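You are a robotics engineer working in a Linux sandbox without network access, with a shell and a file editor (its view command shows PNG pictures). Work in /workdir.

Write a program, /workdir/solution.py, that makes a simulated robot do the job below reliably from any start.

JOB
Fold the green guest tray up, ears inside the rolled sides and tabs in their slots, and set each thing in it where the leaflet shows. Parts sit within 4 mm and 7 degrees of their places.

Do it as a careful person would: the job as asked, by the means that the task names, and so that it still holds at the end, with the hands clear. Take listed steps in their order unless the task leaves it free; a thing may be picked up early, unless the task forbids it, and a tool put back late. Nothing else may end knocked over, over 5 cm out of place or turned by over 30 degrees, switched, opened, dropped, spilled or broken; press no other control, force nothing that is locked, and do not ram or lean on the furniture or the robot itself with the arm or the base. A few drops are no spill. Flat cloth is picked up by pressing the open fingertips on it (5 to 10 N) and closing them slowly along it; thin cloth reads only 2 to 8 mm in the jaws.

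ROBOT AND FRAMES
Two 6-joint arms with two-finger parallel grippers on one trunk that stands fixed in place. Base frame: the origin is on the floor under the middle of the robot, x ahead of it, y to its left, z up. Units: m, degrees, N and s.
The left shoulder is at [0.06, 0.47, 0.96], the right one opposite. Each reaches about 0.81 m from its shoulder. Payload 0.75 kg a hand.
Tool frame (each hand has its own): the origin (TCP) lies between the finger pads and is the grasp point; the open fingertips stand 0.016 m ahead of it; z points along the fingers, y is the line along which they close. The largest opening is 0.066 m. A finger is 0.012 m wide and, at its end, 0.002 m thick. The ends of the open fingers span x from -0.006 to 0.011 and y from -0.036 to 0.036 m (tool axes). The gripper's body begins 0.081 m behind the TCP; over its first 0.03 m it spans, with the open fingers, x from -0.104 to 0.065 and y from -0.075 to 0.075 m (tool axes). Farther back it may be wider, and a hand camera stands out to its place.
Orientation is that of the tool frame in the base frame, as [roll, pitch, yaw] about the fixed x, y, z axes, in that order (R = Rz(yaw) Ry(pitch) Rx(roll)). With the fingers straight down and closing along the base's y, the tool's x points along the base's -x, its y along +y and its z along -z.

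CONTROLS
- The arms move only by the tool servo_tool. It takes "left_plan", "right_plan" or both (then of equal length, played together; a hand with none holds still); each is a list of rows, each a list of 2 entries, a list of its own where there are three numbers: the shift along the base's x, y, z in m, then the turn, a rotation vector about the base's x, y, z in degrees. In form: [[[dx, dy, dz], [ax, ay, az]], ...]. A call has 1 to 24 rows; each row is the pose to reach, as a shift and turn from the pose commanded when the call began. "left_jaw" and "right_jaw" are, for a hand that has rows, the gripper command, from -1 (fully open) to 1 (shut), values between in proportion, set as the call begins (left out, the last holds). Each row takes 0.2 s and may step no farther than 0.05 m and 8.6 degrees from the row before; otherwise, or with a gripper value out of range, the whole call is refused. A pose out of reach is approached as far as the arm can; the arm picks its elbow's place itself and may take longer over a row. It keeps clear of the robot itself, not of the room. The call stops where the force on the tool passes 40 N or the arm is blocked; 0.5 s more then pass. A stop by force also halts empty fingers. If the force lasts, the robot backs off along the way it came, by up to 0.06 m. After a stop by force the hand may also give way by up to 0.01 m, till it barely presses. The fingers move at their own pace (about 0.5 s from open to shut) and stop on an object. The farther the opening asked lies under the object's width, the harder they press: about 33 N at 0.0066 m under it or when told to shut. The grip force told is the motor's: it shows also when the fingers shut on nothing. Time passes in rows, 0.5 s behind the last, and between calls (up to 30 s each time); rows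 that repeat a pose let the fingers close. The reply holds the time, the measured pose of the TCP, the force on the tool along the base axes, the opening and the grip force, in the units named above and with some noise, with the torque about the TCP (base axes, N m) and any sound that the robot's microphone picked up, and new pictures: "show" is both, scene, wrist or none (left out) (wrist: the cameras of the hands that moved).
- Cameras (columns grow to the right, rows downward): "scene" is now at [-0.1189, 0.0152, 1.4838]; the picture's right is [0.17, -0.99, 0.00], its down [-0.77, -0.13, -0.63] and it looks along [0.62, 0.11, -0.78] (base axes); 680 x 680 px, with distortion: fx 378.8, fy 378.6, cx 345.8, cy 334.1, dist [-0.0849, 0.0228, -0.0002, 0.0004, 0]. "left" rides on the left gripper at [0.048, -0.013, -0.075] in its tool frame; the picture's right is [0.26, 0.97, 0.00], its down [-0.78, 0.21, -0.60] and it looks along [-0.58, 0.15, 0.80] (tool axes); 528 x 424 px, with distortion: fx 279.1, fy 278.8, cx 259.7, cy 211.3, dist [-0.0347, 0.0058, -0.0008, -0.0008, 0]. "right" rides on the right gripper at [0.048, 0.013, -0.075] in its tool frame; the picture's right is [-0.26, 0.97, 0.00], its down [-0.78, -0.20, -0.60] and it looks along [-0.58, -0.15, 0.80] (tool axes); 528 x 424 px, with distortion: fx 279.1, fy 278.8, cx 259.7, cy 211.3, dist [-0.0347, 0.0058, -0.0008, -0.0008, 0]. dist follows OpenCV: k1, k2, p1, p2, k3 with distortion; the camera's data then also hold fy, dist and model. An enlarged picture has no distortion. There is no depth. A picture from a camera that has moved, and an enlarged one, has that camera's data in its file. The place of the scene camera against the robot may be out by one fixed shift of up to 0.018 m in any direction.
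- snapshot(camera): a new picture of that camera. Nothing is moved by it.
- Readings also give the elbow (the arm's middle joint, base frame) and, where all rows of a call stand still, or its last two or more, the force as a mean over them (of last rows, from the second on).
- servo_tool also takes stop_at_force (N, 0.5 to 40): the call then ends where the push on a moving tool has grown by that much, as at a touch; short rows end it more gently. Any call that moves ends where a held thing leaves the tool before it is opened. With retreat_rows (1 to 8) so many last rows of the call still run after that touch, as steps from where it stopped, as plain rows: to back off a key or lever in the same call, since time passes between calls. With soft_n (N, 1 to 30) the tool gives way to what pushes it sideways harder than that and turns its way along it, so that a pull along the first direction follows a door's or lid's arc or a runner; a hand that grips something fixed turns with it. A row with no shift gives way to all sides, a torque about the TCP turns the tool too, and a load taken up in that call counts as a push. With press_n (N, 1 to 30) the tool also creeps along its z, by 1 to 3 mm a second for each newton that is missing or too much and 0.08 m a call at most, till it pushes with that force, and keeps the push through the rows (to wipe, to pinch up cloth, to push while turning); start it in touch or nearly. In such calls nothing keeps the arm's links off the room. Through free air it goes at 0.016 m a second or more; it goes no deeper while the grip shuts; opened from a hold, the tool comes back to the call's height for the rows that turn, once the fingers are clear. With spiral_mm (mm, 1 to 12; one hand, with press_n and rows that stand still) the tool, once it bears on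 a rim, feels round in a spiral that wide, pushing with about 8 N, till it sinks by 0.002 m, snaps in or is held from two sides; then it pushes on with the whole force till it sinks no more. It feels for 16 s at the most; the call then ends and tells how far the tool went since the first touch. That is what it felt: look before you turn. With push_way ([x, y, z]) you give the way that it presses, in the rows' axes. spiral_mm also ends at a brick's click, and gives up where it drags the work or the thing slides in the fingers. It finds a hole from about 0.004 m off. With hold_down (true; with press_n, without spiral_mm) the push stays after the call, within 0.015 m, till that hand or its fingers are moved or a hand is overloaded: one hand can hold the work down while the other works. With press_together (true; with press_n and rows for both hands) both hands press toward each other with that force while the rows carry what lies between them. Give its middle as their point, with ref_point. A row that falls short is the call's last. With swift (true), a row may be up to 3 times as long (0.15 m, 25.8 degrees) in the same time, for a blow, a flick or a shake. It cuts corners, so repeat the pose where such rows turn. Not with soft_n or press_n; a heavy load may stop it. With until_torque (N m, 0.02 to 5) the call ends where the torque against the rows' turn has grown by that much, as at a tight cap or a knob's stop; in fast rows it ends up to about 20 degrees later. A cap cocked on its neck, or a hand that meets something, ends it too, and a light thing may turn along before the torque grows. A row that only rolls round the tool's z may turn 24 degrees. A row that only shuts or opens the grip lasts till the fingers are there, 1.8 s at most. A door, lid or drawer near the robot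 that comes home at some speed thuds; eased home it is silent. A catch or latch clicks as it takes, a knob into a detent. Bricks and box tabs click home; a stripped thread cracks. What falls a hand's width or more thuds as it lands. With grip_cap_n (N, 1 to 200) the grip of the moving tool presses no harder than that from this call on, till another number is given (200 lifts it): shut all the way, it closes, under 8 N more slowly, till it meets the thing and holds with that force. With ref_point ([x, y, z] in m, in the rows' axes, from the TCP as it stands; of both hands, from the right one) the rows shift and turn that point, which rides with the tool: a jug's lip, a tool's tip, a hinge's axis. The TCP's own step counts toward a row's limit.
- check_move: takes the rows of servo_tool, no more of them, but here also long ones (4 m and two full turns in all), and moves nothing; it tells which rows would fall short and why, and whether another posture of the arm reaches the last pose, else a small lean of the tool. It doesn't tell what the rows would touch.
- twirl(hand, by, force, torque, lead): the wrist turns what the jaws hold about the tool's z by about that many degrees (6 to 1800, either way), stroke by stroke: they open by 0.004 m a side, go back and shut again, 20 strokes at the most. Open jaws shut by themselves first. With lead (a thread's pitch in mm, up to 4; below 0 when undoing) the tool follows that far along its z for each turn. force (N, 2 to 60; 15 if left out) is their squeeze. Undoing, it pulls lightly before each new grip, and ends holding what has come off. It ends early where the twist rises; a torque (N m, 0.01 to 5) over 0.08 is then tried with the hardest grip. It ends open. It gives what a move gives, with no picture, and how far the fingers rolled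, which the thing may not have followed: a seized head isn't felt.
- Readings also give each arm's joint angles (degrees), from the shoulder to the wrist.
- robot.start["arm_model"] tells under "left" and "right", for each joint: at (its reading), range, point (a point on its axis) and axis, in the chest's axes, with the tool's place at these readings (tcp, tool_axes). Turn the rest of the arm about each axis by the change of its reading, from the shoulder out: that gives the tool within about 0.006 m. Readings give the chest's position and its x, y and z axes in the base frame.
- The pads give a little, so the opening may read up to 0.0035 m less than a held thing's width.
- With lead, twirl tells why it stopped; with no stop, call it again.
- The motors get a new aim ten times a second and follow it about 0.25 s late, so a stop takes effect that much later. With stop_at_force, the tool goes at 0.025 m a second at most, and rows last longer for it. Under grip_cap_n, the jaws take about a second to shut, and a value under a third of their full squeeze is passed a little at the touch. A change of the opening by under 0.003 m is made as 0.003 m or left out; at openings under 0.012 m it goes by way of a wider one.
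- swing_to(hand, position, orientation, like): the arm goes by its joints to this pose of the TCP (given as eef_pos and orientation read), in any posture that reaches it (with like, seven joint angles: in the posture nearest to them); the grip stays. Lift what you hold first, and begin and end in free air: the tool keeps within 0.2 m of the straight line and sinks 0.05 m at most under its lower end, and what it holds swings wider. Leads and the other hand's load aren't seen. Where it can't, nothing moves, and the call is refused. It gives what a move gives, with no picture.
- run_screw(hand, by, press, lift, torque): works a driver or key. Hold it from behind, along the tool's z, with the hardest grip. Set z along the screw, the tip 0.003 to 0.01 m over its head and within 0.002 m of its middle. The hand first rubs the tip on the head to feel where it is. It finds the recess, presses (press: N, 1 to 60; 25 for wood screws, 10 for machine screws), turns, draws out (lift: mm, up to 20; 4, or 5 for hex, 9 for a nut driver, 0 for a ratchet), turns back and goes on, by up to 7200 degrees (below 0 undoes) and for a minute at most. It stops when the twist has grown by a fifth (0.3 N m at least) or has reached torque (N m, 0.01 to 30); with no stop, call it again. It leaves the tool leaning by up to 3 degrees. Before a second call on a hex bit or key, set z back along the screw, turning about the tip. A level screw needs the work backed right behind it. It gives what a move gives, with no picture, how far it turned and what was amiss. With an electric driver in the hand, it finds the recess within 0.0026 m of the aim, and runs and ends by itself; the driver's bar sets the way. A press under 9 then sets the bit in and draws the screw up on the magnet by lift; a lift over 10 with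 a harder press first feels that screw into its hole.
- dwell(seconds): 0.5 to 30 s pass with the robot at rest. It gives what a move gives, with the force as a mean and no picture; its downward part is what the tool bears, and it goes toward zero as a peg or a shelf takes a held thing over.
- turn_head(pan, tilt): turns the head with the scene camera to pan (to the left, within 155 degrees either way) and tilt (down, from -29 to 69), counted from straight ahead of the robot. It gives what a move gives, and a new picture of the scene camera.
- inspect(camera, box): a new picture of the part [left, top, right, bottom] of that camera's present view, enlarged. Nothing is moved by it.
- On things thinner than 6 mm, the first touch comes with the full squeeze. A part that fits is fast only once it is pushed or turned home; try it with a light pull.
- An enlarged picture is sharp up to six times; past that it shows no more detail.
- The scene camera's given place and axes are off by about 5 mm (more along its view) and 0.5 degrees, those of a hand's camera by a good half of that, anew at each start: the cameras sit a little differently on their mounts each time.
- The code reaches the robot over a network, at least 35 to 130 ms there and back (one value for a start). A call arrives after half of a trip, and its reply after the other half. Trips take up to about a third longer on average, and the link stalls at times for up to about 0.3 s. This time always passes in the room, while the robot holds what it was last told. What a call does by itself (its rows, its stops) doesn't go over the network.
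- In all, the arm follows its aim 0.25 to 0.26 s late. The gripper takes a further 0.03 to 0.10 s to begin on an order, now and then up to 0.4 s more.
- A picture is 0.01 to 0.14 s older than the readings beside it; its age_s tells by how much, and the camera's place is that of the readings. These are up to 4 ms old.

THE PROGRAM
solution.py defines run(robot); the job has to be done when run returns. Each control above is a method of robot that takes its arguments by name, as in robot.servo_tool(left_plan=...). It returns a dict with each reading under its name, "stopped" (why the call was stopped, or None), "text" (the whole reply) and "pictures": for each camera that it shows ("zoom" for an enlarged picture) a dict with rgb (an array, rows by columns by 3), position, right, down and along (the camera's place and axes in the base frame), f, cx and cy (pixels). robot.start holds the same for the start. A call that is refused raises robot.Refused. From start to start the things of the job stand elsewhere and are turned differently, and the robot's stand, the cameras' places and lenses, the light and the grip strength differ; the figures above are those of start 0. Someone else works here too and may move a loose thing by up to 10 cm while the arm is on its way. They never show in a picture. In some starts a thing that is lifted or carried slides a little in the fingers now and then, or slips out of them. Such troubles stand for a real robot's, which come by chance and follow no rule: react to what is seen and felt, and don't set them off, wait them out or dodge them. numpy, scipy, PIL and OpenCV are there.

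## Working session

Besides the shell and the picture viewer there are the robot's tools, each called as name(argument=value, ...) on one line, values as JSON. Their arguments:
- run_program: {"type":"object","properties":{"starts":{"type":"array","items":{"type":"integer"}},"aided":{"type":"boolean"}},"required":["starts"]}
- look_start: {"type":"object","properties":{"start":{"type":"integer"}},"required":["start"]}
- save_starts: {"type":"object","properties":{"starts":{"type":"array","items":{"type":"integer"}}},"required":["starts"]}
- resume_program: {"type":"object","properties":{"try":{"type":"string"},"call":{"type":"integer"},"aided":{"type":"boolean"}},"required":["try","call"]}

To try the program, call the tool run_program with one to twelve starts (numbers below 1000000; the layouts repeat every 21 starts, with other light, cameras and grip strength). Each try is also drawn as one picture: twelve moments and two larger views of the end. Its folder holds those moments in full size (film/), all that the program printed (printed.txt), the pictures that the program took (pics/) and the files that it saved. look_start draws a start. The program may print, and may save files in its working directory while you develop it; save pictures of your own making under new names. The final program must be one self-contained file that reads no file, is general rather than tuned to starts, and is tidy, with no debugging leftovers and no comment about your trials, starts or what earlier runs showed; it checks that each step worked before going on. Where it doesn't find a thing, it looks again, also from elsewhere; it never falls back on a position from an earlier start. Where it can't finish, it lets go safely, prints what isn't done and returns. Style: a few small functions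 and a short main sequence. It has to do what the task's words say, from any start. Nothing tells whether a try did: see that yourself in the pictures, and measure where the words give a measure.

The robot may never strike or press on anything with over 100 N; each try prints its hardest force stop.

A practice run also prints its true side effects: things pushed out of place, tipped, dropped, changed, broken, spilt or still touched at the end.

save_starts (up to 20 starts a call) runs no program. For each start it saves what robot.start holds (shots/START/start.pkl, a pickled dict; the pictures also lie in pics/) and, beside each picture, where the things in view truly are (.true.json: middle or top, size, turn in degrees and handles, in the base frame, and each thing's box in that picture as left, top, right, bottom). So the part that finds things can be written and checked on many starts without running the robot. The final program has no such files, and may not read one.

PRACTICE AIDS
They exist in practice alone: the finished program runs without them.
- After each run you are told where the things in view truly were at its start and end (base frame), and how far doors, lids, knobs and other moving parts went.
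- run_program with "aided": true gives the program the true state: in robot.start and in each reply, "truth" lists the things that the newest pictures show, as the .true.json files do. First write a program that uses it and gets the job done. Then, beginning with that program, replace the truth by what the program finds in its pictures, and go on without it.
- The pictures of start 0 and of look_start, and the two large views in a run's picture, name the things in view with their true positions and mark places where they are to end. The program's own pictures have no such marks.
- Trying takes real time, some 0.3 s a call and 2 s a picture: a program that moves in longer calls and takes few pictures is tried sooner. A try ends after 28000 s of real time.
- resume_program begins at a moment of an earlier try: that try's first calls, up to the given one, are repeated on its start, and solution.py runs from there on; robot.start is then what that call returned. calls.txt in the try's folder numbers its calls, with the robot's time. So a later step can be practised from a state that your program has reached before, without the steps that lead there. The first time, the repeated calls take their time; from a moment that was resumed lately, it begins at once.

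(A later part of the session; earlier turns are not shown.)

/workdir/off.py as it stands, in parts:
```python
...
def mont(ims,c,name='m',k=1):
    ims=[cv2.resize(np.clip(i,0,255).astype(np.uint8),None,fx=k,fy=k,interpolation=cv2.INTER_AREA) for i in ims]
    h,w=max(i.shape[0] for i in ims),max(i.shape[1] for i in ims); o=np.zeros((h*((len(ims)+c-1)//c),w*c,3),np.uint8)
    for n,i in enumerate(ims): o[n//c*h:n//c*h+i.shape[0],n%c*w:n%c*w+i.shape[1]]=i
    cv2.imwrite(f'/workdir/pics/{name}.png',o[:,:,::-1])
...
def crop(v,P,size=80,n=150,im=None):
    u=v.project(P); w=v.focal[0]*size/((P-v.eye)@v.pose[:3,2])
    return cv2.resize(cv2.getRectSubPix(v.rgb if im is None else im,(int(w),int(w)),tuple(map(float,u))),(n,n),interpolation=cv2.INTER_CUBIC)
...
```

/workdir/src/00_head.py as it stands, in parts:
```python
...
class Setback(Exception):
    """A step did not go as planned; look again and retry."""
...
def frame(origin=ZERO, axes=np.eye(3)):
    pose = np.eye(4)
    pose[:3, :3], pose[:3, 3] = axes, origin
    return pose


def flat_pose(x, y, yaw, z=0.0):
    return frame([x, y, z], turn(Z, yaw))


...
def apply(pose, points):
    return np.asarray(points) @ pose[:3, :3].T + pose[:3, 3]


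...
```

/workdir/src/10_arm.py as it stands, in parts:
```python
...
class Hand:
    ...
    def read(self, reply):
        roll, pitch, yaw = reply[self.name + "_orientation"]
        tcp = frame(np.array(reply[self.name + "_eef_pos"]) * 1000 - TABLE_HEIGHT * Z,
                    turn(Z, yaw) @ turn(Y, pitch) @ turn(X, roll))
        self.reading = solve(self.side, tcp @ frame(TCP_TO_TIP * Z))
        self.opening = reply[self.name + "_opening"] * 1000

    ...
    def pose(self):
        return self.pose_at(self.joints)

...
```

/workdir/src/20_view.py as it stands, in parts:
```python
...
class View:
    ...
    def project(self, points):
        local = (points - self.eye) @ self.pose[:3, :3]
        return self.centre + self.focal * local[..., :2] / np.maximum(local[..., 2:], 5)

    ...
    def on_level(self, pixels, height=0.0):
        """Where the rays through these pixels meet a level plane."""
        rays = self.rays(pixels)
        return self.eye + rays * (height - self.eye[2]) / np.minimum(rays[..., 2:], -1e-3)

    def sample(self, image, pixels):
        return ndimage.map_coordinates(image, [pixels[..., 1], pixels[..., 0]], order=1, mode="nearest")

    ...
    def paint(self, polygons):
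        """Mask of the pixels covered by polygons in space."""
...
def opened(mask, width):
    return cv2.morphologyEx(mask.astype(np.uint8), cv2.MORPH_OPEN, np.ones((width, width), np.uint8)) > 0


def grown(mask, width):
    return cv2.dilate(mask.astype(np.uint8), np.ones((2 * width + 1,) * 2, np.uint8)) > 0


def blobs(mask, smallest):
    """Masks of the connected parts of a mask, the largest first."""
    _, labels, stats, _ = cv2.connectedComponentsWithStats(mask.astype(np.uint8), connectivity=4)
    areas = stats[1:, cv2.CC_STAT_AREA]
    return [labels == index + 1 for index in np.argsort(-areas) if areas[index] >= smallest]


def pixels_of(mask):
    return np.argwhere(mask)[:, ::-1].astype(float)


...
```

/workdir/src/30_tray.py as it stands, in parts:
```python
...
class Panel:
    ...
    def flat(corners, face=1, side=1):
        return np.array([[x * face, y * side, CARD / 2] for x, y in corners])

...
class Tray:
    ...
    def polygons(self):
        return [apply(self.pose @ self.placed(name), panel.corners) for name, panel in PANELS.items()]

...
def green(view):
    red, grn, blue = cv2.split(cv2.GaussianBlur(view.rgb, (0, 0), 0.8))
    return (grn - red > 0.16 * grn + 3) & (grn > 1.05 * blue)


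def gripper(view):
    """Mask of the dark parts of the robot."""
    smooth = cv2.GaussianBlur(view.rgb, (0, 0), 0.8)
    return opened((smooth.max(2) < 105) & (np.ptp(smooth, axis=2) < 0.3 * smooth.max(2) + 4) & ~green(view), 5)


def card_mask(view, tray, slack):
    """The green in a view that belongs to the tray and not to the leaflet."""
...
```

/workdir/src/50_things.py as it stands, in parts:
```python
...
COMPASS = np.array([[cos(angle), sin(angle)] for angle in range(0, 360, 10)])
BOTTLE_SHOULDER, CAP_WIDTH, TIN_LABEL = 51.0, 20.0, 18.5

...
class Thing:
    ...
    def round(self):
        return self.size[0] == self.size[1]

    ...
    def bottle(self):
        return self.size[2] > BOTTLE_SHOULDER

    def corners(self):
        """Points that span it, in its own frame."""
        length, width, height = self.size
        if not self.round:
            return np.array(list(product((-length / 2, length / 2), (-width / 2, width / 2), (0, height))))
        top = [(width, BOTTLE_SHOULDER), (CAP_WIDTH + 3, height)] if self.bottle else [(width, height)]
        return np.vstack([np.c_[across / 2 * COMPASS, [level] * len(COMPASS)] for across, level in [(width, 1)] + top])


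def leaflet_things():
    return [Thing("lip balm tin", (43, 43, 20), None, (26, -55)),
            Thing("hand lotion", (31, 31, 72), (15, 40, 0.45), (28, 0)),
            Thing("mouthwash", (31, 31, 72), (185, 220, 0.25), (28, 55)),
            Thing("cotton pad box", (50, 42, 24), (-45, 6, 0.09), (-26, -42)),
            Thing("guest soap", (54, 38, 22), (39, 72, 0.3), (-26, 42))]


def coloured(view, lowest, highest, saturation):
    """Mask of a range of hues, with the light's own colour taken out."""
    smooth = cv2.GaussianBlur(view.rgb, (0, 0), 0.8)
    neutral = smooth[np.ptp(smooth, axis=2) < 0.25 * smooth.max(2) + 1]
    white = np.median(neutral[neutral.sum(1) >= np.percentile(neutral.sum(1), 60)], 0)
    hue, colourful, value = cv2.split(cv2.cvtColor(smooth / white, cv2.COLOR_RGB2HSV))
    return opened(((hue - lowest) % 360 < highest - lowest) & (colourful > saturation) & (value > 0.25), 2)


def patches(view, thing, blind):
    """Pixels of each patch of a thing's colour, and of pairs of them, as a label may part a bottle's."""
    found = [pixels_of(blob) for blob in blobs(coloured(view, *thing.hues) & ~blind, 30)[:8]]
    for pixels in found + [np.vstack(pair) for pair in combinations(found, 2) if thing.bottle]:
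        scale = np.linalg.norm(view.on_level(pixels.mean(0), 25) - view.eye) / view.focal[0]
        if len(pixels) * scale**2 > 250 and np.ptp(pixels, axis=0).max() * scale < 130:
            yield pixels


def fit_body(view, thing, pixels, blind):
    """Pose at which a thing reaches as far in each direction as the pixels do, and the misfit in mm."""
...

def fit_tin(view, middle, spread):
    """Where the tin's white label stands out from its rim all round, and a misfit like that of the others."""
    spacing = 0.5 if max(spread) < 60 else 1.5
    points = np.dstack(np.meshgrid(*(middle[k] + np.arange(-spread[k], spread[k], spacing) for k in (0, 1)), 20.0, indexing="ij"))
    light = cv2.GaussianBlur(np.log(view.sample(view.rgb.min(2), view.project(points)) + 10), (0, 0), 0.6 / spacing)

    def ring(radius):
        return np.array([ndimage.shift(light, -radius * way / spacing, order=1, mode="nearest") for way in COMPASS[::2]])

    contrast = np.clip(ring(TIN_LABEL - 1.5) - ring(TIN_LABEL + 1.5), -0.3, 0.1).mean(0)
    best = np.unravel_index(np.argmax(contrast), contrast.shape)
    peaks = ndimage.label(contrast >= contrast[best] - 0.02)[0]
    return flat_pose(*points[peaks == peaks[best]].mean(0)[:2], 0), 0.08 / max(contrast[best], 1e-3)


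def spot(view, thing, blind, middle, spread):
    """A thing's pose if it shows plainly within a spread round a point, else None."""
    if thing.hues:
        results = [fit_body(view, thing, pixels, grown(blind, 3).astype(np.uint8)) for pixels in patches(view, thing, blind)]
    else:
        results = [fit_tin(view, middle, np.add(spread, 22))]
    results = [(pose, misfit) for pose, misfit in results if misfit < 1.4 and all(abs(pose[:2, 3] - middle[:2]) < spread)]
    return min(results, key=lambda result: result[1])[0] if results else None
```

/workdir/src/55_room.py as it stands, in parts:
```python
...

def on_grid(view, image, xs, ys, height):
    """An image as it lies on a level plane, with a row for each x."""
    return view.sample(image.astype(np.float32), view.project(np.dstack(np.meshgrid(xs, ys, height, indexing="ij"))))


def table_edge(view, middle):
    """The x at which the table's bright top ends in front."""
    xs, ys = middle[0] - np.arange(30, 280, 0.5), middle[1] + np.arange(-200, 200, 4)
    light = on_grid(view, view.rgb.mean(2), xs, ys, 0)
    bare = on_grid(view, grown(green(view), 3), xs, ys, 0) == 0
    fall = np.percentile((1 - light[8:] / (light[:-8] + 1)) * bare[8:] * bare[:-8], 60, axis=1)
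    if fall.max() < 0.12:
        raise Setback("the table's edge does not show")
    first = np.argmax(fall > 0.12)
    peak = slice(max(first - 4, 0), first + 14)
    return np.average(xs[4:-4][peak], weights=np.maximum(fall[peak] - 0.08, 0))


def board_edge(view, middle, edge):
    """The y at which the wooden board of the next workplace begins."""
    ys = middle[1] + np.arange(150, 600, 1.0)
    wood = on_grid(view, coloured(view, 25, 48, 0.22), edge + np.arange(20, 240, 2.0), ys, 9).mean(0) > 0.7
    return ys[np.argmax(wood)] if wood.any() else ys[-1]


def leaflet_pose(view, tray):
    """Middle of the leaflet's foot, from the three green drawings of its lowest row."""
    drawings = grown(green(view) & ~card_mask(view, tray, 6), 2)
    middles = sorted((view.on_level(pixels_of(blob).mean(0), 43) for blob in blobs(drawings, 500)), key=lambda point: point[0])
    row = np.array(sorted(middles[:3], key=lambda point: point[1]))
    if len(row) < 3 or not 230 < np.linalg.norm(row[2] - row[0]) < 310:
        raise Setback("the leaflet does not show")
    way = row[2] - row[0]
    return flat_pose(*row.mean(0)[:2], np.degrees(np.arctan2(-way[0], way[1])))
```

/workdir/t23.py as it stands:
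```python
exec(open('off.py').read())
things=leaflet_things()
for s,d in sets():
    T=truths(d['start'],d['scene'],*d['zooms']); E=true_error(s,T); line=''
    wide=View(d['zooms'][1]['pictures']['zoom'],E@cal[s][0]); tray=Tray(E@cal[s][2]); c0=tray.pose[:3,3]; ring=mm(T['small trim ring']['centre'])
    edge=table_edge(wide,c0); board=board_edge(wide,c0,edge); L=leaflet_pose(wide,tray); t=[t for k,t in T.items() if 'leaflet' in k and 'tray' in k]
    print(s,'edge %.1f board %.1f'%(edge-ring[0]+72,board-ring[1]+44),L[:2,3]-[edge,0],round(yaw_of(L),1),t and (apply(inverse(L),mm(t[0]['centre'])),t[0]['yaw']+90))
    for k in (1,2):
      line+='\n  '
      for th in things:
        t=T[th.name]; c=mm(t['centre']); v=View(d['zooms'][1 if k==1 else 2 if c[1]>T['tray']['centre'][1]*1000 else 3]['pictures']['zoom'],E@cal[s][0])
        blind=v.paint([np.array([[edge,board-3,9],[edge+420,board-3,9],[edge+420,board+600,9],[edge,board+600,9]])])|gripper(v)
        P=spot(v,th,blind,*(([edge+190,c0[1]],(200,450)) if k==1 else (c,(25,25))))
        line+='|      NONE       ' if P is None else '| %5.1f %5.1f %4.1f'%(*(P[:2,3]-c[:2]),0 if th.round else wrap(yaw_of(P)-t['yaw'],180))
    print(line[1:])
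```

View /workdir/pics/m.png

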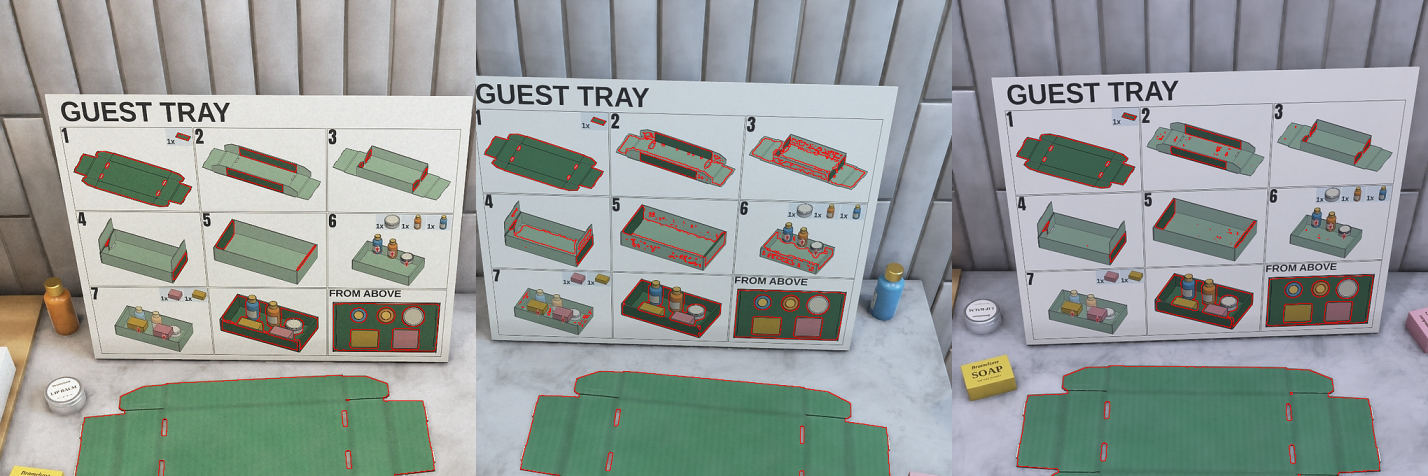

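```bash
cd /workdir && python3 - <<'EOF'
s=open('src/55_room.py').read()
a=s.index("def leaflet_pose")
s=s[:a]+'''def leaflet_pose(view, tray):
    """Middle of the leaflet's foot, from the lower corners of the dark green plan at its lower right."""
    for blob in blobs(opened(green(view), 2) & ~card_mask(view, tray, 6), 500):
        pixels = pixels_of(blob)
        left, right = (view.on_level(pixels[np.argmax(pixels @ way)], PLAN_HEIGHT) for way in ((-1, 1), (1, 1)))
        yaw = np.degrees(np.arctan2(right[0] - left[0], left[1] - right[1]))
        if abs(np.linalg.norm(left - right) - PLAN_WIDTH) < 12 and abs(yaw) < 8:
            return flat_pose(*(left + right)[:2] / 2, yaw) @ frame(PLAN_TO_FOOT)
    raise Setback("the leaflet does not show")


'''
s=s.replace("\ndef on_grid","\nPLAN_WIDTH, PLAN_HEIGHT, PLAN_TO_FOOT = 121.0, 14.0, (0, 0, 0)\n\n\ndef on_grid")
open('src/55_room.py','w').write(s)
EOF
sed -i 's/^        if abs(np.linalg.norm(left - right) - PLAN_WIDTH)/        print("DBG",np.linalg.norm(left-right).round(1),yaw.round(1))\n&/' src/55_room.py
OMP_NUM_THREADS=1 python3 t23.py; sed -i '/DBG/d' src/55_room.py
```

```text
DBG 153.6 -18.1
DBG 117.0 -2.8
0 edge -1.2 board -5.0 [283.17 -51.11] -2.8 []
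  | -136.8 181.7  0.0|   7.8 -395.0  0.0|  -1.3  -0.2  0.0|  -2.8  -0.2 -1.8|  -2.2  -1.4  1.1
  |   0.2   0.0  0.0|      NONE       |  -1.3   0.5  0.0|  -2.2   0.3 -1.3|  -1.6  -1.0 -0.4
DBG 154.0 -15.2
DBG 117.6 2.5
1 edge -0.6 board -5.0 [289.39 -19.97] 2.5 []
  | 165.7 -402.8  0.0|   0.1  -2.1  0.0|  -3.8  -0.9  0.0|  -5.4   1.0  0.5|  -0.2  -1.0 -0.1
  |   2.4   1.0  0.0|   0.3  -1.9  0.0|  -3.2  -0.6  0.0|  -3.6   0.9  0.4|   0.7  -0.3 -0.2
DBG 147.1 -15.4
DBG 64.7 -0.7
DBG 89.1 -18.5Traceback (most recent call last):
  File "/workdir/t23.py", line 6, in <module>
    edge=table_edge(wide,c0); board=board_edge(wide,c0,edge); L=leaflet_pose(wide,tray); t=[t for k,t in T.items() if 'leaflet' in k and 'tray' in k]
                                                                ~~~~~~~~~~~~^^^^^^^^^^^
  File "<string>", line 857, in leaflet_pose
Setback: the leaflet does not show
```

```bash
cd /workdir && python3 - <<'EOF'
s=open('src/55_room.py').read()
s=s.replace("opened(green(view), 2) & ~card_mask(view, tray, 6), 500","coloured(view, 95, 180, 0.2) & ~grown(card_mask(view, tray, 6), 4), 500")
s=s.replace("= 121.0,","= 117.5,").replace("ys, 9).mean(0)","ys, 0).mean(0)")
open('src/55_room.py','w').write(s)
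s=open('src/50_things.py').read()
s=s.replace("(value > 0.25)","(value > 0.15)")
s=s.replace("len(pixels) * scale**2 > 250","len(pixels) * scale**2 > 600")
s=s.replace("def fit_tin(view, middle, spread):","def fit_tin(view, blind, middle, spread):").replace("fit_tin(view, middle, np","fit_tin(view, blind, middle, np")
s=s.replace("-0.3, 0.1).mean(0)\n","-0.3, 0.1).mean(0)\n    contrast[view.sample(blind, view.project(points)) > 0] = -1\n")
s=s.replace('''    if thing.hues:
        results = [fit_body(view, thing, pixels, grown(blind, 3).astype(np.uint8)) for pixels in patches(view, thing, blind)]
    else:
        results = [fit_tin(view, blind,''','''    unsure = grown(blind, 3).astype(np.uint8)
    if thing.hues:
        results = [fit_body(view, thing, pixels, unsure) for pixels in patches(view, thing, blind)]
    else:
        results = [fit_tin(view, unsure,''')
open('src/50_things.py','w').write(s)
s=open('t23.py').read()
s=s.replace(",9]",",0]").replace("board-3","board-1")
s=s.replace("        line+='|  ","        if P is None or abs(P[:2,3]-c[:2]).max()>6:\n            im=v.rgb.copy(); m=coloured(v,*(th.hues or (0,0,1)))&~blind; im[m&grown(~m,1)]=(0,0,255); im[blind]*=0.7; ims.append(crop(v,c,130,250,im))\n        line+='|  ")
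s=s.replace("things=leaflet_things()","things=leaflet_things(); ims=[]")+"ims and mont(ims,6)\n"
open('t23.py','w').write(s)
EOF
OMP_NUM_THREADS=1 python3 t23.py
```

```text
0 edge -1.2 board 0.0 [282.18 -51.1 ] -1.8 []
  |   1.1   0.5  0.0|      NONE       |  -1.3  -0.2  0.0|  -2.8  -0.2 -1.8|  -2.2  -1.4  1.1
  |   0.2   0.0  0.0|      NONE       |  -1.3   0.5  0.0|  -2.2   0.3 -1.3|  -1.6  -1.0 -0.4
1 edge -0.6 board 0.0 [289.39 -19.18] 0.5 []
  | 165.7 -402.8  0.0|   0.1  -2.1  0.0|  -3.8  -0.9  0.0|  -5.4   1.0  0.5|  -0.2  -1.0 -0.1
  |   2.4   1.0  0.0|   0.3  -1.9  0.0|  -3.2  -0.6  0.0|  -3.6   0.9  0.4|   0.7  -0.3 -0.2
6 edge -0.8 board 0.0 [ 293.94 -183.17] 1.2 (array([ 51.61, 137.15, 148.  ]), 0.0)
  |   1.5   0.5  0.0|  -0.9  -2.8  0.0|  -1.9  -1.1  0.0|  -1.9   0.0 -3.0|  -0.3  -1.0 -2.6
  |   1.2   0.8  0.0|  -0.1  -1.9  0.0|      NONE       |  -1.5   0.8 -1.1|  -0.1  -0.9 -0.7
7 edge -1.1 board 0.0 [ 274.36 -235.71] -3.1 (array([ 46.38, 138.4 , 148.  ]), -2.0)
  |  -0.1   0.5  0.0|  -2.1  -2.4  0.0|  -2.2  -1.2  0.0|  -2.3   1.3 -1.6|  -2.0  -2.2  1.1
  |  -0.5  -0.4  0.0|  -1.0  -1.6  0.0|  -1.6  -0.6  0.0|  -1.7   0.7 -0.7|  -1.3  -1.6 -0.3Traceback (most recent call last):
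  File "/workdir/t23.py", line 6, in <module>
    edge=table_edge(wide,c0); board=board_edge(wide,c0,edge); L=leaflet_pose(wide,tray); t=[t for k,t in T.items() if 'leaflet' in k and 'tray' in k]
                                                                ~~~~~~~~~~~~^^^^^^^^^^^
  File "<string>", line 858, in leaflet_pose
Setback: the leaflet does not show
```

View /workdir/pics/m.png

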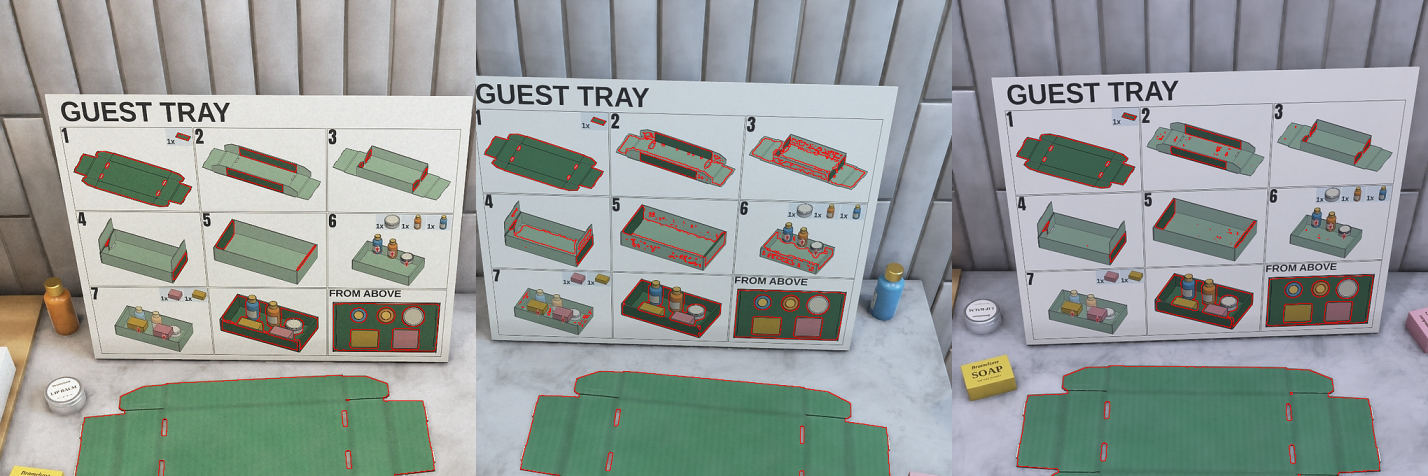

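```bash
cd /workdir && python3 - <<'EOF'
s=open('src/55_room.py').read()
a=s.index("def leaflet_pose")
s=s[:a]+'''def leaflet_pose(view, tray):
    """Middle of the leaflet's foot, from its first and its last drawing, which are dark green."""
    drawings = coloured(view, 95, 180, 0.25) & ~grown(view.paint(tray.polygons()), 3)
    middles = sorted(((pixels.min(0) + pixels.max(0)) / 2 for pixels in map(pixels_of, blobs(drawings, 1200))), key=sum)
    if len(middles) < 2:
        raise Setback("the leaflet does not show")
    first, last = view.on_level(middles[0], 218), view.on_level(middles[-1], 43)
    way = first - last
    print("DBG", way, np.linalg.norm(way[:2]), np.degrees(np.arctan2(way[1], way[0])))
    return flat_pose(*last[:2], np.degrees(np.arctan2(way[1], way[0])) - 76)


'''
s=s.replace("\nPLAN_WIDTH, PLAN_HEIGHT, PLAN_TO_FOOT = 117.5, 14.0, (0, 0, 0)\n\n","")
open('src/55_room.py','w').write(s)
EOF
OMP_NUM_THREADS=1 python3 t23.py | grep -E "DBG|edge|NONE|[0-9]{3}\.[0-9] +-?[0-9]+\.[0-9] +0.0"
```

```text
DBG [ 36.93 250.09 175.  ] 252.80458424272283 81.60090701588842
0 edge -1.2 board 0.0 [289.6  -35.29] 5.6 []
  |   1.1   0.5  0.0|      NONE       |  -1.3  -0.2  0.0|  -2.8  -0.2 -1.8|  -2.2  -1.4  1.1
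  |   0.2   0.0  0.0|      NONE       |  -1.3   0.5  0.0|  -2.2   0.3 -1.3|  -1.6  -1.0 -0.4
DBG [ 20.99 253.3  175.  ] 254.17072587312472 85.26233022812733
1 edge -0.6 board 0.0 [295.53  -4.29] 9.3 []
  | 165.7 -402.8  0.0|   0.1  -2.1  0.0|  -3.8  -0.9  0.0|  -5.4   1.0  0.5|  -0.2  -1.0 -0.1
DBG [ 30.94 253.96 175.  ] 255.83739923884048 83.05410612082869
6 edge -0.8 board 0.0 [ 299.99 -166.06] 7.1 (array([ 57.3 , 114.89, 148.  ]), 0.0)
  |   1.2   0.8  0.0|  -0.1  -1.9  0.0|      NONE       |  -1.5   0.8 -1.1|  -0.1  -0.9 -0.7
DBG [ 38.41 254.59 175.  ] 257.4716560137071 81.41944491150981
7 edge -1.1 board 0.0 [ 282.18 -221.44] 5.4 (array([ 57.17, 116.56, 148.  ]), -2.0)
DBG [ 30.13 252.87 175.  ] 254.6551238234112 83.20590495746022
10 edge -1.1 board 1.0 [ 295.81 -104.84] 7.2 []
  |  -0.5   0.9  0.0|      NONE       |  -1.4   0.3  0.0|  -0.6  -0.2 -0.1|  -0.5   0.6 -0.3
DBG [ 24.47 253.66 175.  ] 254.83338376071185 84.48885875599971
11 edge -0.8 board 1.0 [288.05 -24.05] 8.5 (array([ 57.04, 112.87, 148.  ]), 2.0)
DBG [ 32.2  252.85 175.  ] 254.88717259852916 82.74333733835527
12 edge -1.0 board 0.0 [296.34 -77.53] 6.7 []
DBG [ 22.22 253.64 175.  ] 254.60813032005387 84.99447122349596
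13 edge -0.8 board 0.0 [283.51 -99.71] 9.0 []
  |  -1.3   0.1  0.0|  -0.6  -0.9  0.0|      NONE       |  -0.3   0.1 -0.0|  -1.5  -1.8 -0.2
DBG [ 36.55 252.85 175.  ] 255.47882881377936 81.77489439564717
15 edge -0.7 board -1.0 [ 290.7  -150.72] 5.8 (array([ 56.86, 114.58, 148.  ]), -2.0)
  |  -1.1   0.0  0.0|  -4.7  -3.0  0.0|      NONE       |   0.2  -0.7  1.2|  -2.5  -2.1  0.2
DBG [ 18.1  255.33 175.  ] 255.96721555814747 85.94492889307023
18 edge -1.4 board 0.0 [ 293.73 -152.43] 9.9 []
DBG [ 35.8  254.34 175.  ] 256.8506855329578 81.98737076960347
19 edge -1.4 board 0.0 [ 287.93 -209.08] 6.0 (array([ 57.74, 114.68, 148.  ]), -1.0)
  |  -3.1  -0.1  0.0|  -4.4   0.2  0.0|      NONE       |  -0.3   0.7  1.0|  -4.0  -2.1 -0.3
```

View /workdir/pics/m.png

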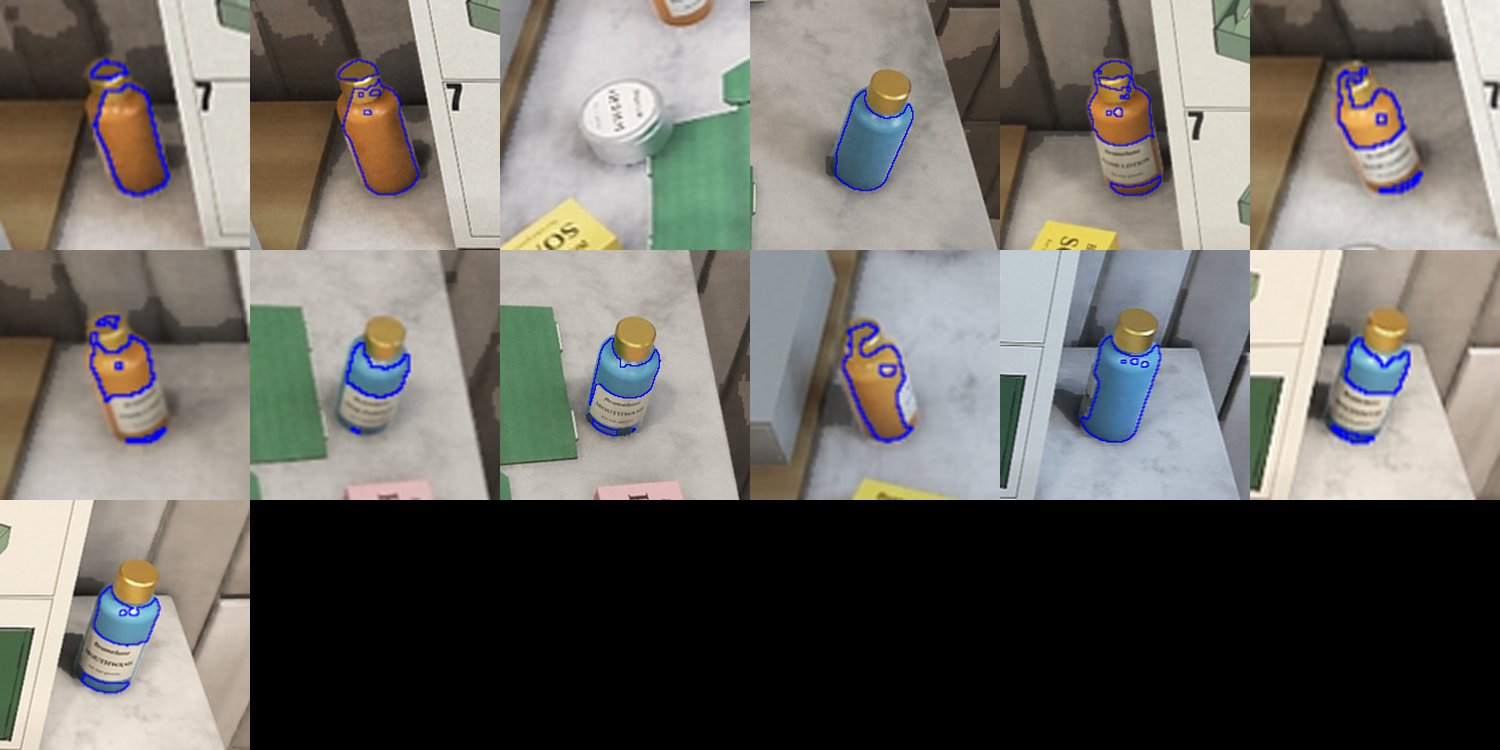

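```bash
cd /workdir && python3 - <<'EOF'
s=open('src/55_room.py').read()
s=s.replace('''    print("DBG", way, np.linalg.norm(way[:2]), np.degrees(np.arctan2(way[1], way[0])))
    return flat_pose(*last[:2], np.degrees(np.arctan2(way[1], way[0])) - 76)
''','''    return flat_pose(*last[:2], np.degrees(np.arctan2(way[1], way[0])) - 83.1) @ frame([-14, 121, 0])
''')
s=s.replace("np.maximum(fall[peak] - 0.08, 0))","np.maximum(fall[peak] - 0.08, 0)) + 1")
open('src/55_room.py','w').write(s)
s=open('src/50_things.py').read()
a=s.index("    def corners"); b=s.index("def leaflet_things"); c=s.index("def patches")
s=s[:a]+'''    def parts(self):
        """Points that span each convex part of what is looked for, in the thing's frame."""
        def drum(width, *heights):
            return np.vstack([np.c_[width / 2 * COMPASS, [height] * len(COMPASS)] for height in heights])

        length, width, height = self.size
        if self.bottle:
            return [np.vstack([drum(width, 1, 50), drum(CAP_WIDTH, 56)]), drum(CAP_WIDTH, 56, height)]
        if self.round:
            return [drum(TIN_LABEL, height)]
        return [np.array(list(product((-length / 2, length / 2), (-width / 2, width / 2), (0, height))))]


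'''+s[b:c]+'''def silhouette(view, thing, pose):
    parts = [apply(pose, part) for part in thing.parts()]
    return view.paint([part[cv2.convexHull(np.float32(view.project(part)), returnPoints=False).ravel()] for part in parts])


def align(view, thing, signs, pose, reach):
    """Shift a pose till the outline parts the thing's colour (+1) from the rest (-1); and how well it does."""
    middle = apply(pose, thing.parts()[0].mean(0))
    per_mm = view.focal[0] / ((middle - view.eye) @ view.pose[:3, 2])
    half, far = int(55 * per_mm), int(reach * per_mm) + 1
    column, row = np.round(view.project(middle)).astype(int)

    def cut(image, half):
        shift = np.float32([[1, 0, half - column], [0, 1, half - row]])
        return cv2.warpAffine(image.astype(np.float32), shift, (2 * half + 1,) * 2, flags=cv2.INTER_NEAREST)

    shape = cut(silhouette(view, thing, pose), half)
    rim_weights = shape - cv2.GaussianBlur(shape, (0, 0), 2 * per_mm)
    plain = rim_weights * (cut(signs, half) != 0)
    scores = cv2.matchTemplate(cut(signs, half + far), plain, cv2.TM_CCORR)
    scores /= max(np.abs(plain).sum(), 0.6 * np.abs(rim_weights).sum(), 1)
    peaks = ndimage.label(scores >= scores.max() - 0.03)[0]
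    shift = pixels_of(peaks == peaks.flat[scores.argmax()]).mean(0) - far
    return scores.max(), frame(view.on_level(view.project(middle) + shift, middle[2]) - middle) @ pose


def spot(view, thing, blind, middle, spread):
    """A thing's pose if it shows plainly within a spread round a point, else None."""
    per_mm = view.focal[0] / ((middle - view.eye) @ view.pose[:3, 2])
    if thing.hues:
        own = coloured(view, *thing.hues)
    else:
        light = cv2.GaussianBlur(view.rgb.min(2), (0, 0), 0.7)
        own = opened(light > cv2.GaussianBlur(light, (0, 0), 3 * per_mm) * 1.015, 2)
    whole = own | coloured(view, *GOLD) if thing.bottle else own
    signs, found = (2 * whole - 1) * ~blind, [(0.4, None)]
    for blob in blobs(own & ~blind, (250 if thing.hues else 100) * per_mm**2):
        x, y, _ = view.on_level(pixels_of(blob).mean(0), thing.parts()[0][:, 2].mean())
        if any(abs([x, y] - middle[:2]) > spread) or np.ptp(pixels_of(blob), axis=0).max() > 130 * per_mm:
            continue
        best = 0, flat_pose(x, y, 0)
        for reach, turns in ((22, range(0, 180, 8)), (8, range(-6, 7, 2)), (2, np.arange(-2, 2.1, 0.5))):
            poses = [best[1] @ flat_pose(0, 0, yaw) for yaw in ([0] if thing.round else turns)]
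            best = max((align(view, thing, signs, pose, reach) for pose in poses), key=lambda result: result[0])
        found.append(best)
    spot.scores = sorted([round(float(f[0]), 2) for f in found[1:]] + [0, 0])[::-1]
    return max(found, key=lambda result: result[0])[1]


'''
s=s.replace("BOTTLE_SHOULDER, CAP_WIDTH, TIN_LABEL = 51.0, 20.0, 18.5","CAP_WIDTH, TIN_LABEL, GOLD = 20.0, 37.0, (30, 58, 0.33)").replace("self.size[2] > BOTTLE_SHOULDER","self.size[2] > WALL")
open('src/50_things.py','w').write(s)
s=open('t23.py').read()
s=s.replace("|gripper(v)","").replace("([edge+190,c0[1]],(200,450))","(np.array([edge+190,c0[1],0]),(200,450))")
s=s.replace("'| %5.1f %5.1f %4.1f'%(","'| %.2f %.2f %4.1f %4.1f %4.1f'%(*spot.scores[:2],").replace("'|      NONE       '","'| %.2f   NONE              '%spot.scores[0]")
s=s.replace("    print(s,'edge","    t and print(s,'edge")
open('t23.py','w').write(s)
EOF
time OMP_NUM_THREADS=1 python3 t23.py
```

```text
  | 0.44 0.36  0.4 -0.7  0.0| 0.49 0.00  0.9  0.3  0.0| 0.40   NONE              | 0.50 0.20 -3.1  1.4  0.0| 0.58 0.22 -2.8 -1.1  0.5
  | 0.46 0.31 -0.4 -0.6  0.0| 0.55 0.00 -0.0  0.2  0.0| 0.51 0.00  0.1  0.3  0.0| 0.62 0.00 -1.8  0.2 -2.0| 0.65 0.00 -2.2 -0.8 -1.0
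  | 0.53 0.45 -0.1 -2.5  0.0| 0.31   NONE              | 0.30   NONE              | 0.56 0.22 -3.3  0.6 -0.5| 0.51 0.26 -1.5 -2.1 -2.5
  | 0.50 0.00  2.1  1.0  0.0| 0.43 0.00  2.2 -1.4  0.0| 0.46 0.00 -2.4 -0.5  0.0| 0.71 0.00 -3.9  0.6 -1.0| 0.64 0.00  0.7 -0.5 -1.5
6 edge 0.2 board 0.0 [285.09 -45.05] -0.0 (array([ 56.66,   0.09, 148.  ]), 0.0)
  | 0.52 0.51  0.8  0.1  0.0| 0.60 0.00  3.1 -2.4  0.0| 0.39   NONE              | 0.65 0.18 -2.1  0.5  0.5| 0.62 0.26  0.6 -1.7 -2.5
  | 0.52 0.52 -1.1  0.9  0.0| 0.62 0.00  0.9 -1.7  0.0| 0.56 0.00 -1.2 -0.2  0.0| 0.72 0.00 -1.5  0.5  1.0| 0.71 0.00  0.8 -0.8 -0.5
7 edge -0.1 board 0.0 [ 270.73 -100.08] -1.7 (array([ 56.33,   1.74, 148.  ]), -2.0)
  | 0.43 0.41 125.7 -116.1  0.0| 0.43 0.00  0.1 -1.2  0.0| 0.41 0.00 -1.5 -2.4  0.0| 0.57 0.19 -3.0  1.7 -1.5| 0.62 0.23 -1.3 -1.1  1.0
  | 0.51 0.47 -0.2 -1.4  0.0| 0.55 0.00 -0.2 -1.2  0.0| 0.52 0.00 -1.0 -1.7  0.0| 0.71 0.00 -1.6  1.1  0.0| 0.70 0.00 -1.0 -1.4 -1.5
  | 0.44 0.37 -1.7  0.4  0.0| 0.38   NONE              | 0.34   NONE              | 0.55 0.20 -1.5 -0.8 -2.0| 0.66 0.29 -1.3  1.1  0.5
  | 0.49 0.49 -1.4  0.2  0.0| 0.46 0.00 -0.1  0.4  0.0| 0.52 0.00  0.0  0.9  0.0| 0.65 0.00 -0.7  0.0  2.5| 0.68 0.00 -0.6  0.7  1.0
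11 edge 0.2 board 1.0 [270.12  96.57] 1.4 (array([ 56.66,  -1.95, 148.  ]), 2.0)
  | 0.39   NONE              | 0.32   NONE              | 0.36   NONE              | 0.61 0.19 -1.1  1.3 -0.5| 0.64 0.30 -2.0 -0.1  2.0
  | 0.51 0.50 -1.1  0.3  0.0| 0.48 0.00 -2.1  0.4  0.0| 0.55 0.00  0.2  0.7  0.0| 0.64 0.00 -0.4  0.1  3.0| 0.75 0.00 -2.5 -0.8  0.0
  | 0.40 0.35  0.9 -1.3  0.0| 0.38   NONE              | 0.39   NONE              | 0.60 0.21 -4.2  0.8 -2.0| 0.58 0.24 -1.4 -1.0  2.0
  | 0.46 0.37  0.2 -0.8  0.0| 0.49 0.00  0.6 -1.1  0.0| 0.50 0.00 -1.4 -0.8  0.0| 0.69 0.00 -2.2  0.6 -0.5| 0.64 0.00 -0.9 -0.6 -3.0
  | 0.45 0.37 -1.2 -1.1  0.0| 0.35   NONE              | 0.31   NONE              | 0.73 0.15 -1.3  0.0 -2.0| 0.55 0.24 -2.9 -2.4  1.0
  | 0.58 0.56 -1.3 -0.8  0.0| 0.49 0.00 -1.3 -0.7  0.0| 0.45 0.00  0.8 -1.0  0.0| 0.73 0.00 -0.3  0.3 -1.0| 0.69 0.00 -1.8 -2.0  2.0
15 edge 0.3 board -1.0 [278.5  -29.43] -1.3 (array([ 56.26,  -0.27, 148.  ]), -2.0)
  | 0.44 0.44 -1.6 -1.0  0.0| 0.34   NONE              | 0.44 0.00  2.4 -0.3  0.0| 0.53 0.19 -1.0 -0.3 -3.0| 0.60 0.24 -2.8 -2.2  1.0
  | 0.56 0.00 -1.8 -0.6  0.0| 0.42 0.00 -0.8 -2.0  0.0| 0.57 0.00  1.5  0.5  0.0| 0.65 0.00 -0.0 -0.2 -1.0| 0.70 0.00 -2.2 -2.2 -0.5
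  | 0.48 0.40  0.7 -1.4  0.0| 0.30   NONE              | 0.34   NONE              | 0.72 0.18 -4.2 -0.3 -1.5| 0.56 0.26  0.8 -1.4 -1.5
  | 0.54 0.50  1.2 -1.3  0.0| 0.44 0.00  0.8 -0.2  0.0| 0.55 0.00 -3.1  0.3  0.0| 0.77 0.00 -3.7 -0.6 -1.0| 0.66 0.00 -1.6 -2.1  0.0
19 edge -0.4 board 0.0 [275.29 -87.83] -1.1 (array([ 57.12,  -0.06, 148.  ]), -1.0)
  | 0.51 0.39 -4.7 -2.2  0.0| 0.47 0.00 -1.3  0.6  0.0| 0.33   NONE              | 0.72 0.18 -0.4  0.6 -4.0| 0.51 0.24 -5.2 -2.9  2.0
  | 0.57 0.00 -3.5 -0.6  0.0| 0.56 0.00 -2.1  0.8  0.0| 0.42 0.00  0.5  1.5  0.0| 0.75 0.00 -0.1  0.9  0.0| 0.67 0.00 -3.3 -2.0  1.0
real	0m47.284s
user	0m46.220s
sys	0m1.537s
```

```bash
cd /workdir && python3 - <<'EOF'
s=open('src/50_things.py').read()
s=s.replace("rim_weights = shape - cv2.GaussianBlur(shape, (0, 0), 2 * per_mm)","rim_weights = cv2.GaussianBlur(shape, (0, 0), 1.2 * per_mm) - cv2.GaussianBlur(shape, (0, 0), 2 * per_mm)")
s=s.replace("scores.max() - 0.03","scores.max() - 0.05")
s=s.replace("    shift = pixels_of(peaks == peaks.flat[scores.argmax()]).mean(0) - far\n","    peak = peaks == peaks.flat[scores.argmax()]\n    shift = np.average(pixels_of(peak), 0, scores[peak] - scores.max() + 0.051) - far\n")
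s=s.replace("light > cv2.GaussianBlur(light, (0, 0), 3 * per_mm) * 1.015","light > cv2.GaussianBlur(light, (0, 0), 2.5 * per_mm) * 1.02")
open('src/50_things.py','w').write(s)
EOF
sed -i 's/    t and print(s,.edge/    0 and print(s,'"'"'edge/' t23.py; time OMP_NUM_THREADS=1 python3 t23.py
```

```text
  | 0.56 0.42 -1.0 -1.4  0.0| 0.68 0.00  0.4  0.2  0.0| 0.49 0.00 -1.0 -0.1  0.0| 0.73 0.21 -2.9 -0.1 -4.5| 0.78 0.34 -1.9 -1.1 -3.0
  | 0.48 0.32 -0.5 -0.7  0.0| 0.78 0.00 -0.3  0.3  0.0| 0.70 0.00 -1.2  0.2  0.0| 0.85 0.00 -2.3  0.0 -0.5| 0.86 0.00 -1.7 -0.9 -0.5
  | 0.54 0.54 -0.6 -2.0  0.0| 0.43 0.00  0.5 -3.1  0.0| 0.40   NONE              | 0.75 0.22 -5.1  0.7  0.0| 0.70 0.31 -0.9 -1.1 -4.5
  | 0.55 0.00  1.3 -0.5  0.0| 0.61 0.00  1.7 -1.6  0.0| 0.63 0.00 -3.4 -0.4  0.0| 0.90 0.00 -3.7  0.7 -0.5| 0.87 0.00  0.4 -0.4  0.0
  | 0.63 0.62 -0.2  0.1  0.0| 0.71 0.00  2.1 -2.6  0.0| 0.59 0.00 -2.4 -0.9  0.0| 0.84 0.18 -1.9 -0.2 -1.0| 0.79 0.27 -1.0 -0.9 -0.5
  | 0.63 0.00  0.0  0.7  0.0| 0.83 0.00  0.7 -2.0  0.0| 0.83 0.00 -2.0 -0.1  0.0| 0.91 0.00 -1.4  0.5 -1.0| 0.90 0.00 -0.0 -0.8 -0.5
  | 0.54 0.43 -1.4 -1.5  0.0| 0.61 0.00 -0.9 -2.5  0.0| 0.52 0.00 -2.8 -1.3  0.0| 0.85 0.21 -2.5  1.2  0.5| 0.86 0.30 -2.2 -2.6 -0.5
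  | 0.55 0.54 -0.8 -1.1  0.0| 0.78 0.00 -0.9 -1.7  0.0| 0.70 0.00 -1.9 -0.7  0.0| 0.87 0.00 -1.4  0.6  0.5| 0.91 0.00 -1.3 -1.8 -0.5
  | 0.59 0.56 -2.0 -0.4  0.0| 0.53 0.00 -0.5  0.7  0.0| 0.46 0.00 -2.0  1.2  0.0| 0.85 0.22 -1.1 -0.2 -1.0| 0.83 0.31 -1.3  0.6  0.5
  | 0.57 0.56 -1.3  0.1  0.0| 0.63 0.00 -0.6  0.4  0.0| 0.66 0.00 -1.0  0.8  0.0| 0.87 0.00 -0.4 -0.3  0.5| 0.90 0.00 -0.8  0.9  1.0
  | 0.53 0.39 -1.4 -0.2  0.0| 0.48 0.00 -2.1 -0.3  0.0| 0.53 0.00 -0.0 -0.1  0.0| 0.81 0.20 -0.8 -0.1  1.0| 0.85 0.36 -3.3 -0.8  0.5
  | 0.58 0.58 -1.4  0.5  0.0| 0.63 0.00 -2.0  0.1  0.0| 0.75 0.00  0.1  0.4  0.0| 0.88 0.00 -0.4  0.3  2.0| 0.90 0.00 -2.6 -0.6  1.5
  | 0.49 0.41 -1.1 -2.0  0.0| 0.50 0.19  0.5 -2.0  0.0| 0.49 0.00 -2.8 -0.7  0.0| 0.75 0.21 -3.3  0.7 -3.0| 0.76 0.30 -1.4 -1.0  2.0
  | 0.55 0.37 -0.1 -1.0  0.0| 0.71 0.00  0.2 -1.4  0.0| 0.68 0.00 -1.3 -0.1  0.0| 0.90 0.00 -2.2  0.5  0.0| 0.92 0.00 -0.9 -0.5  0.5
  | 0.58 0.58 -1.9 -1.3  0.0| 0.43 0.00 -1.9 -0.5  0.0| 0.40 0.00 -3.1  0.1  0.0| 0.88 0.17 -1.3  0.0 -2.0| 0.77 0.28 -1.8 -2.1  2.5
  | 0.70 0.68 -1.4 -0.6  0.0| 0.72 0.00 -1.4 -0.6  0.0| 0.61 0.00  0.1 -0.1  0.0| 0.92 0.00 -0.2  0.1 -0.5| 0.89 0.00 -1.3 -1.6  0.0
  | 0.61 0.46 -3.0 -1.8  0.0| 0.42 0.00 -1.7 -3.0  0.0| 0.53 0.00  2.3 -0.7  0.0| 0.70 0.21 -0.6 -0.9  1.0| 0.77 0.25 -3.2 -2.1 -1.0
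  | 0.66 0.00 -1.8 -0.6  0.0| 0.59 0.00 -2.1 -1.7  0.0| 0.73 0.00  1.0  0.4  0.0| 0.84 0.00 -0.0 -0.6 -0.5| 0.91 0.00 -2.4 -2.1  0.0
  | 0.55 0.51  0.2 -2.2  0.0| 0.43 0.00  0.6 -2.2  0.0| 0.47 0.00 -4.0 -0.2  0.0| 0.91 0.21 -4.2 -1.4 -0.5| 0.76 0.28 -0.8 -2.0 -1.0
  | 0.59 0.59  0.7 -1.6  0.0| 0.59 0.00  1.0 -0.8  0.0| 0.71 0.00 -3.6  0.5  0.0| 0.96 0.00 -3.6 -0.8 -1.0| 0.88 0.00 -0.5 -1.6 -1.5
  | 0.69 0.50 -4.6 -1.4  0.0| 0.58 0.00 -2.2  0.5  0.0| 0.45 0.00 -0.6  1.2  0.0| 0.90 0.19 -0.6  0.6 -0.5| 0.65 0.28 -5.2 -3.1  4.5
  | 0.73 0.00 -3.5 -0.6  0.0| 0.71 0.00 -2.6  0.6  0.0| 0.59 0.00 -0.1  1.5  0.0| 0.93 0.00 -0.1  0.8  1.0| 0.84 0.00 -4.2 -2.2 -1.0
real	0m39.347s
user	0m38.655s
sys	0m1.153s
```

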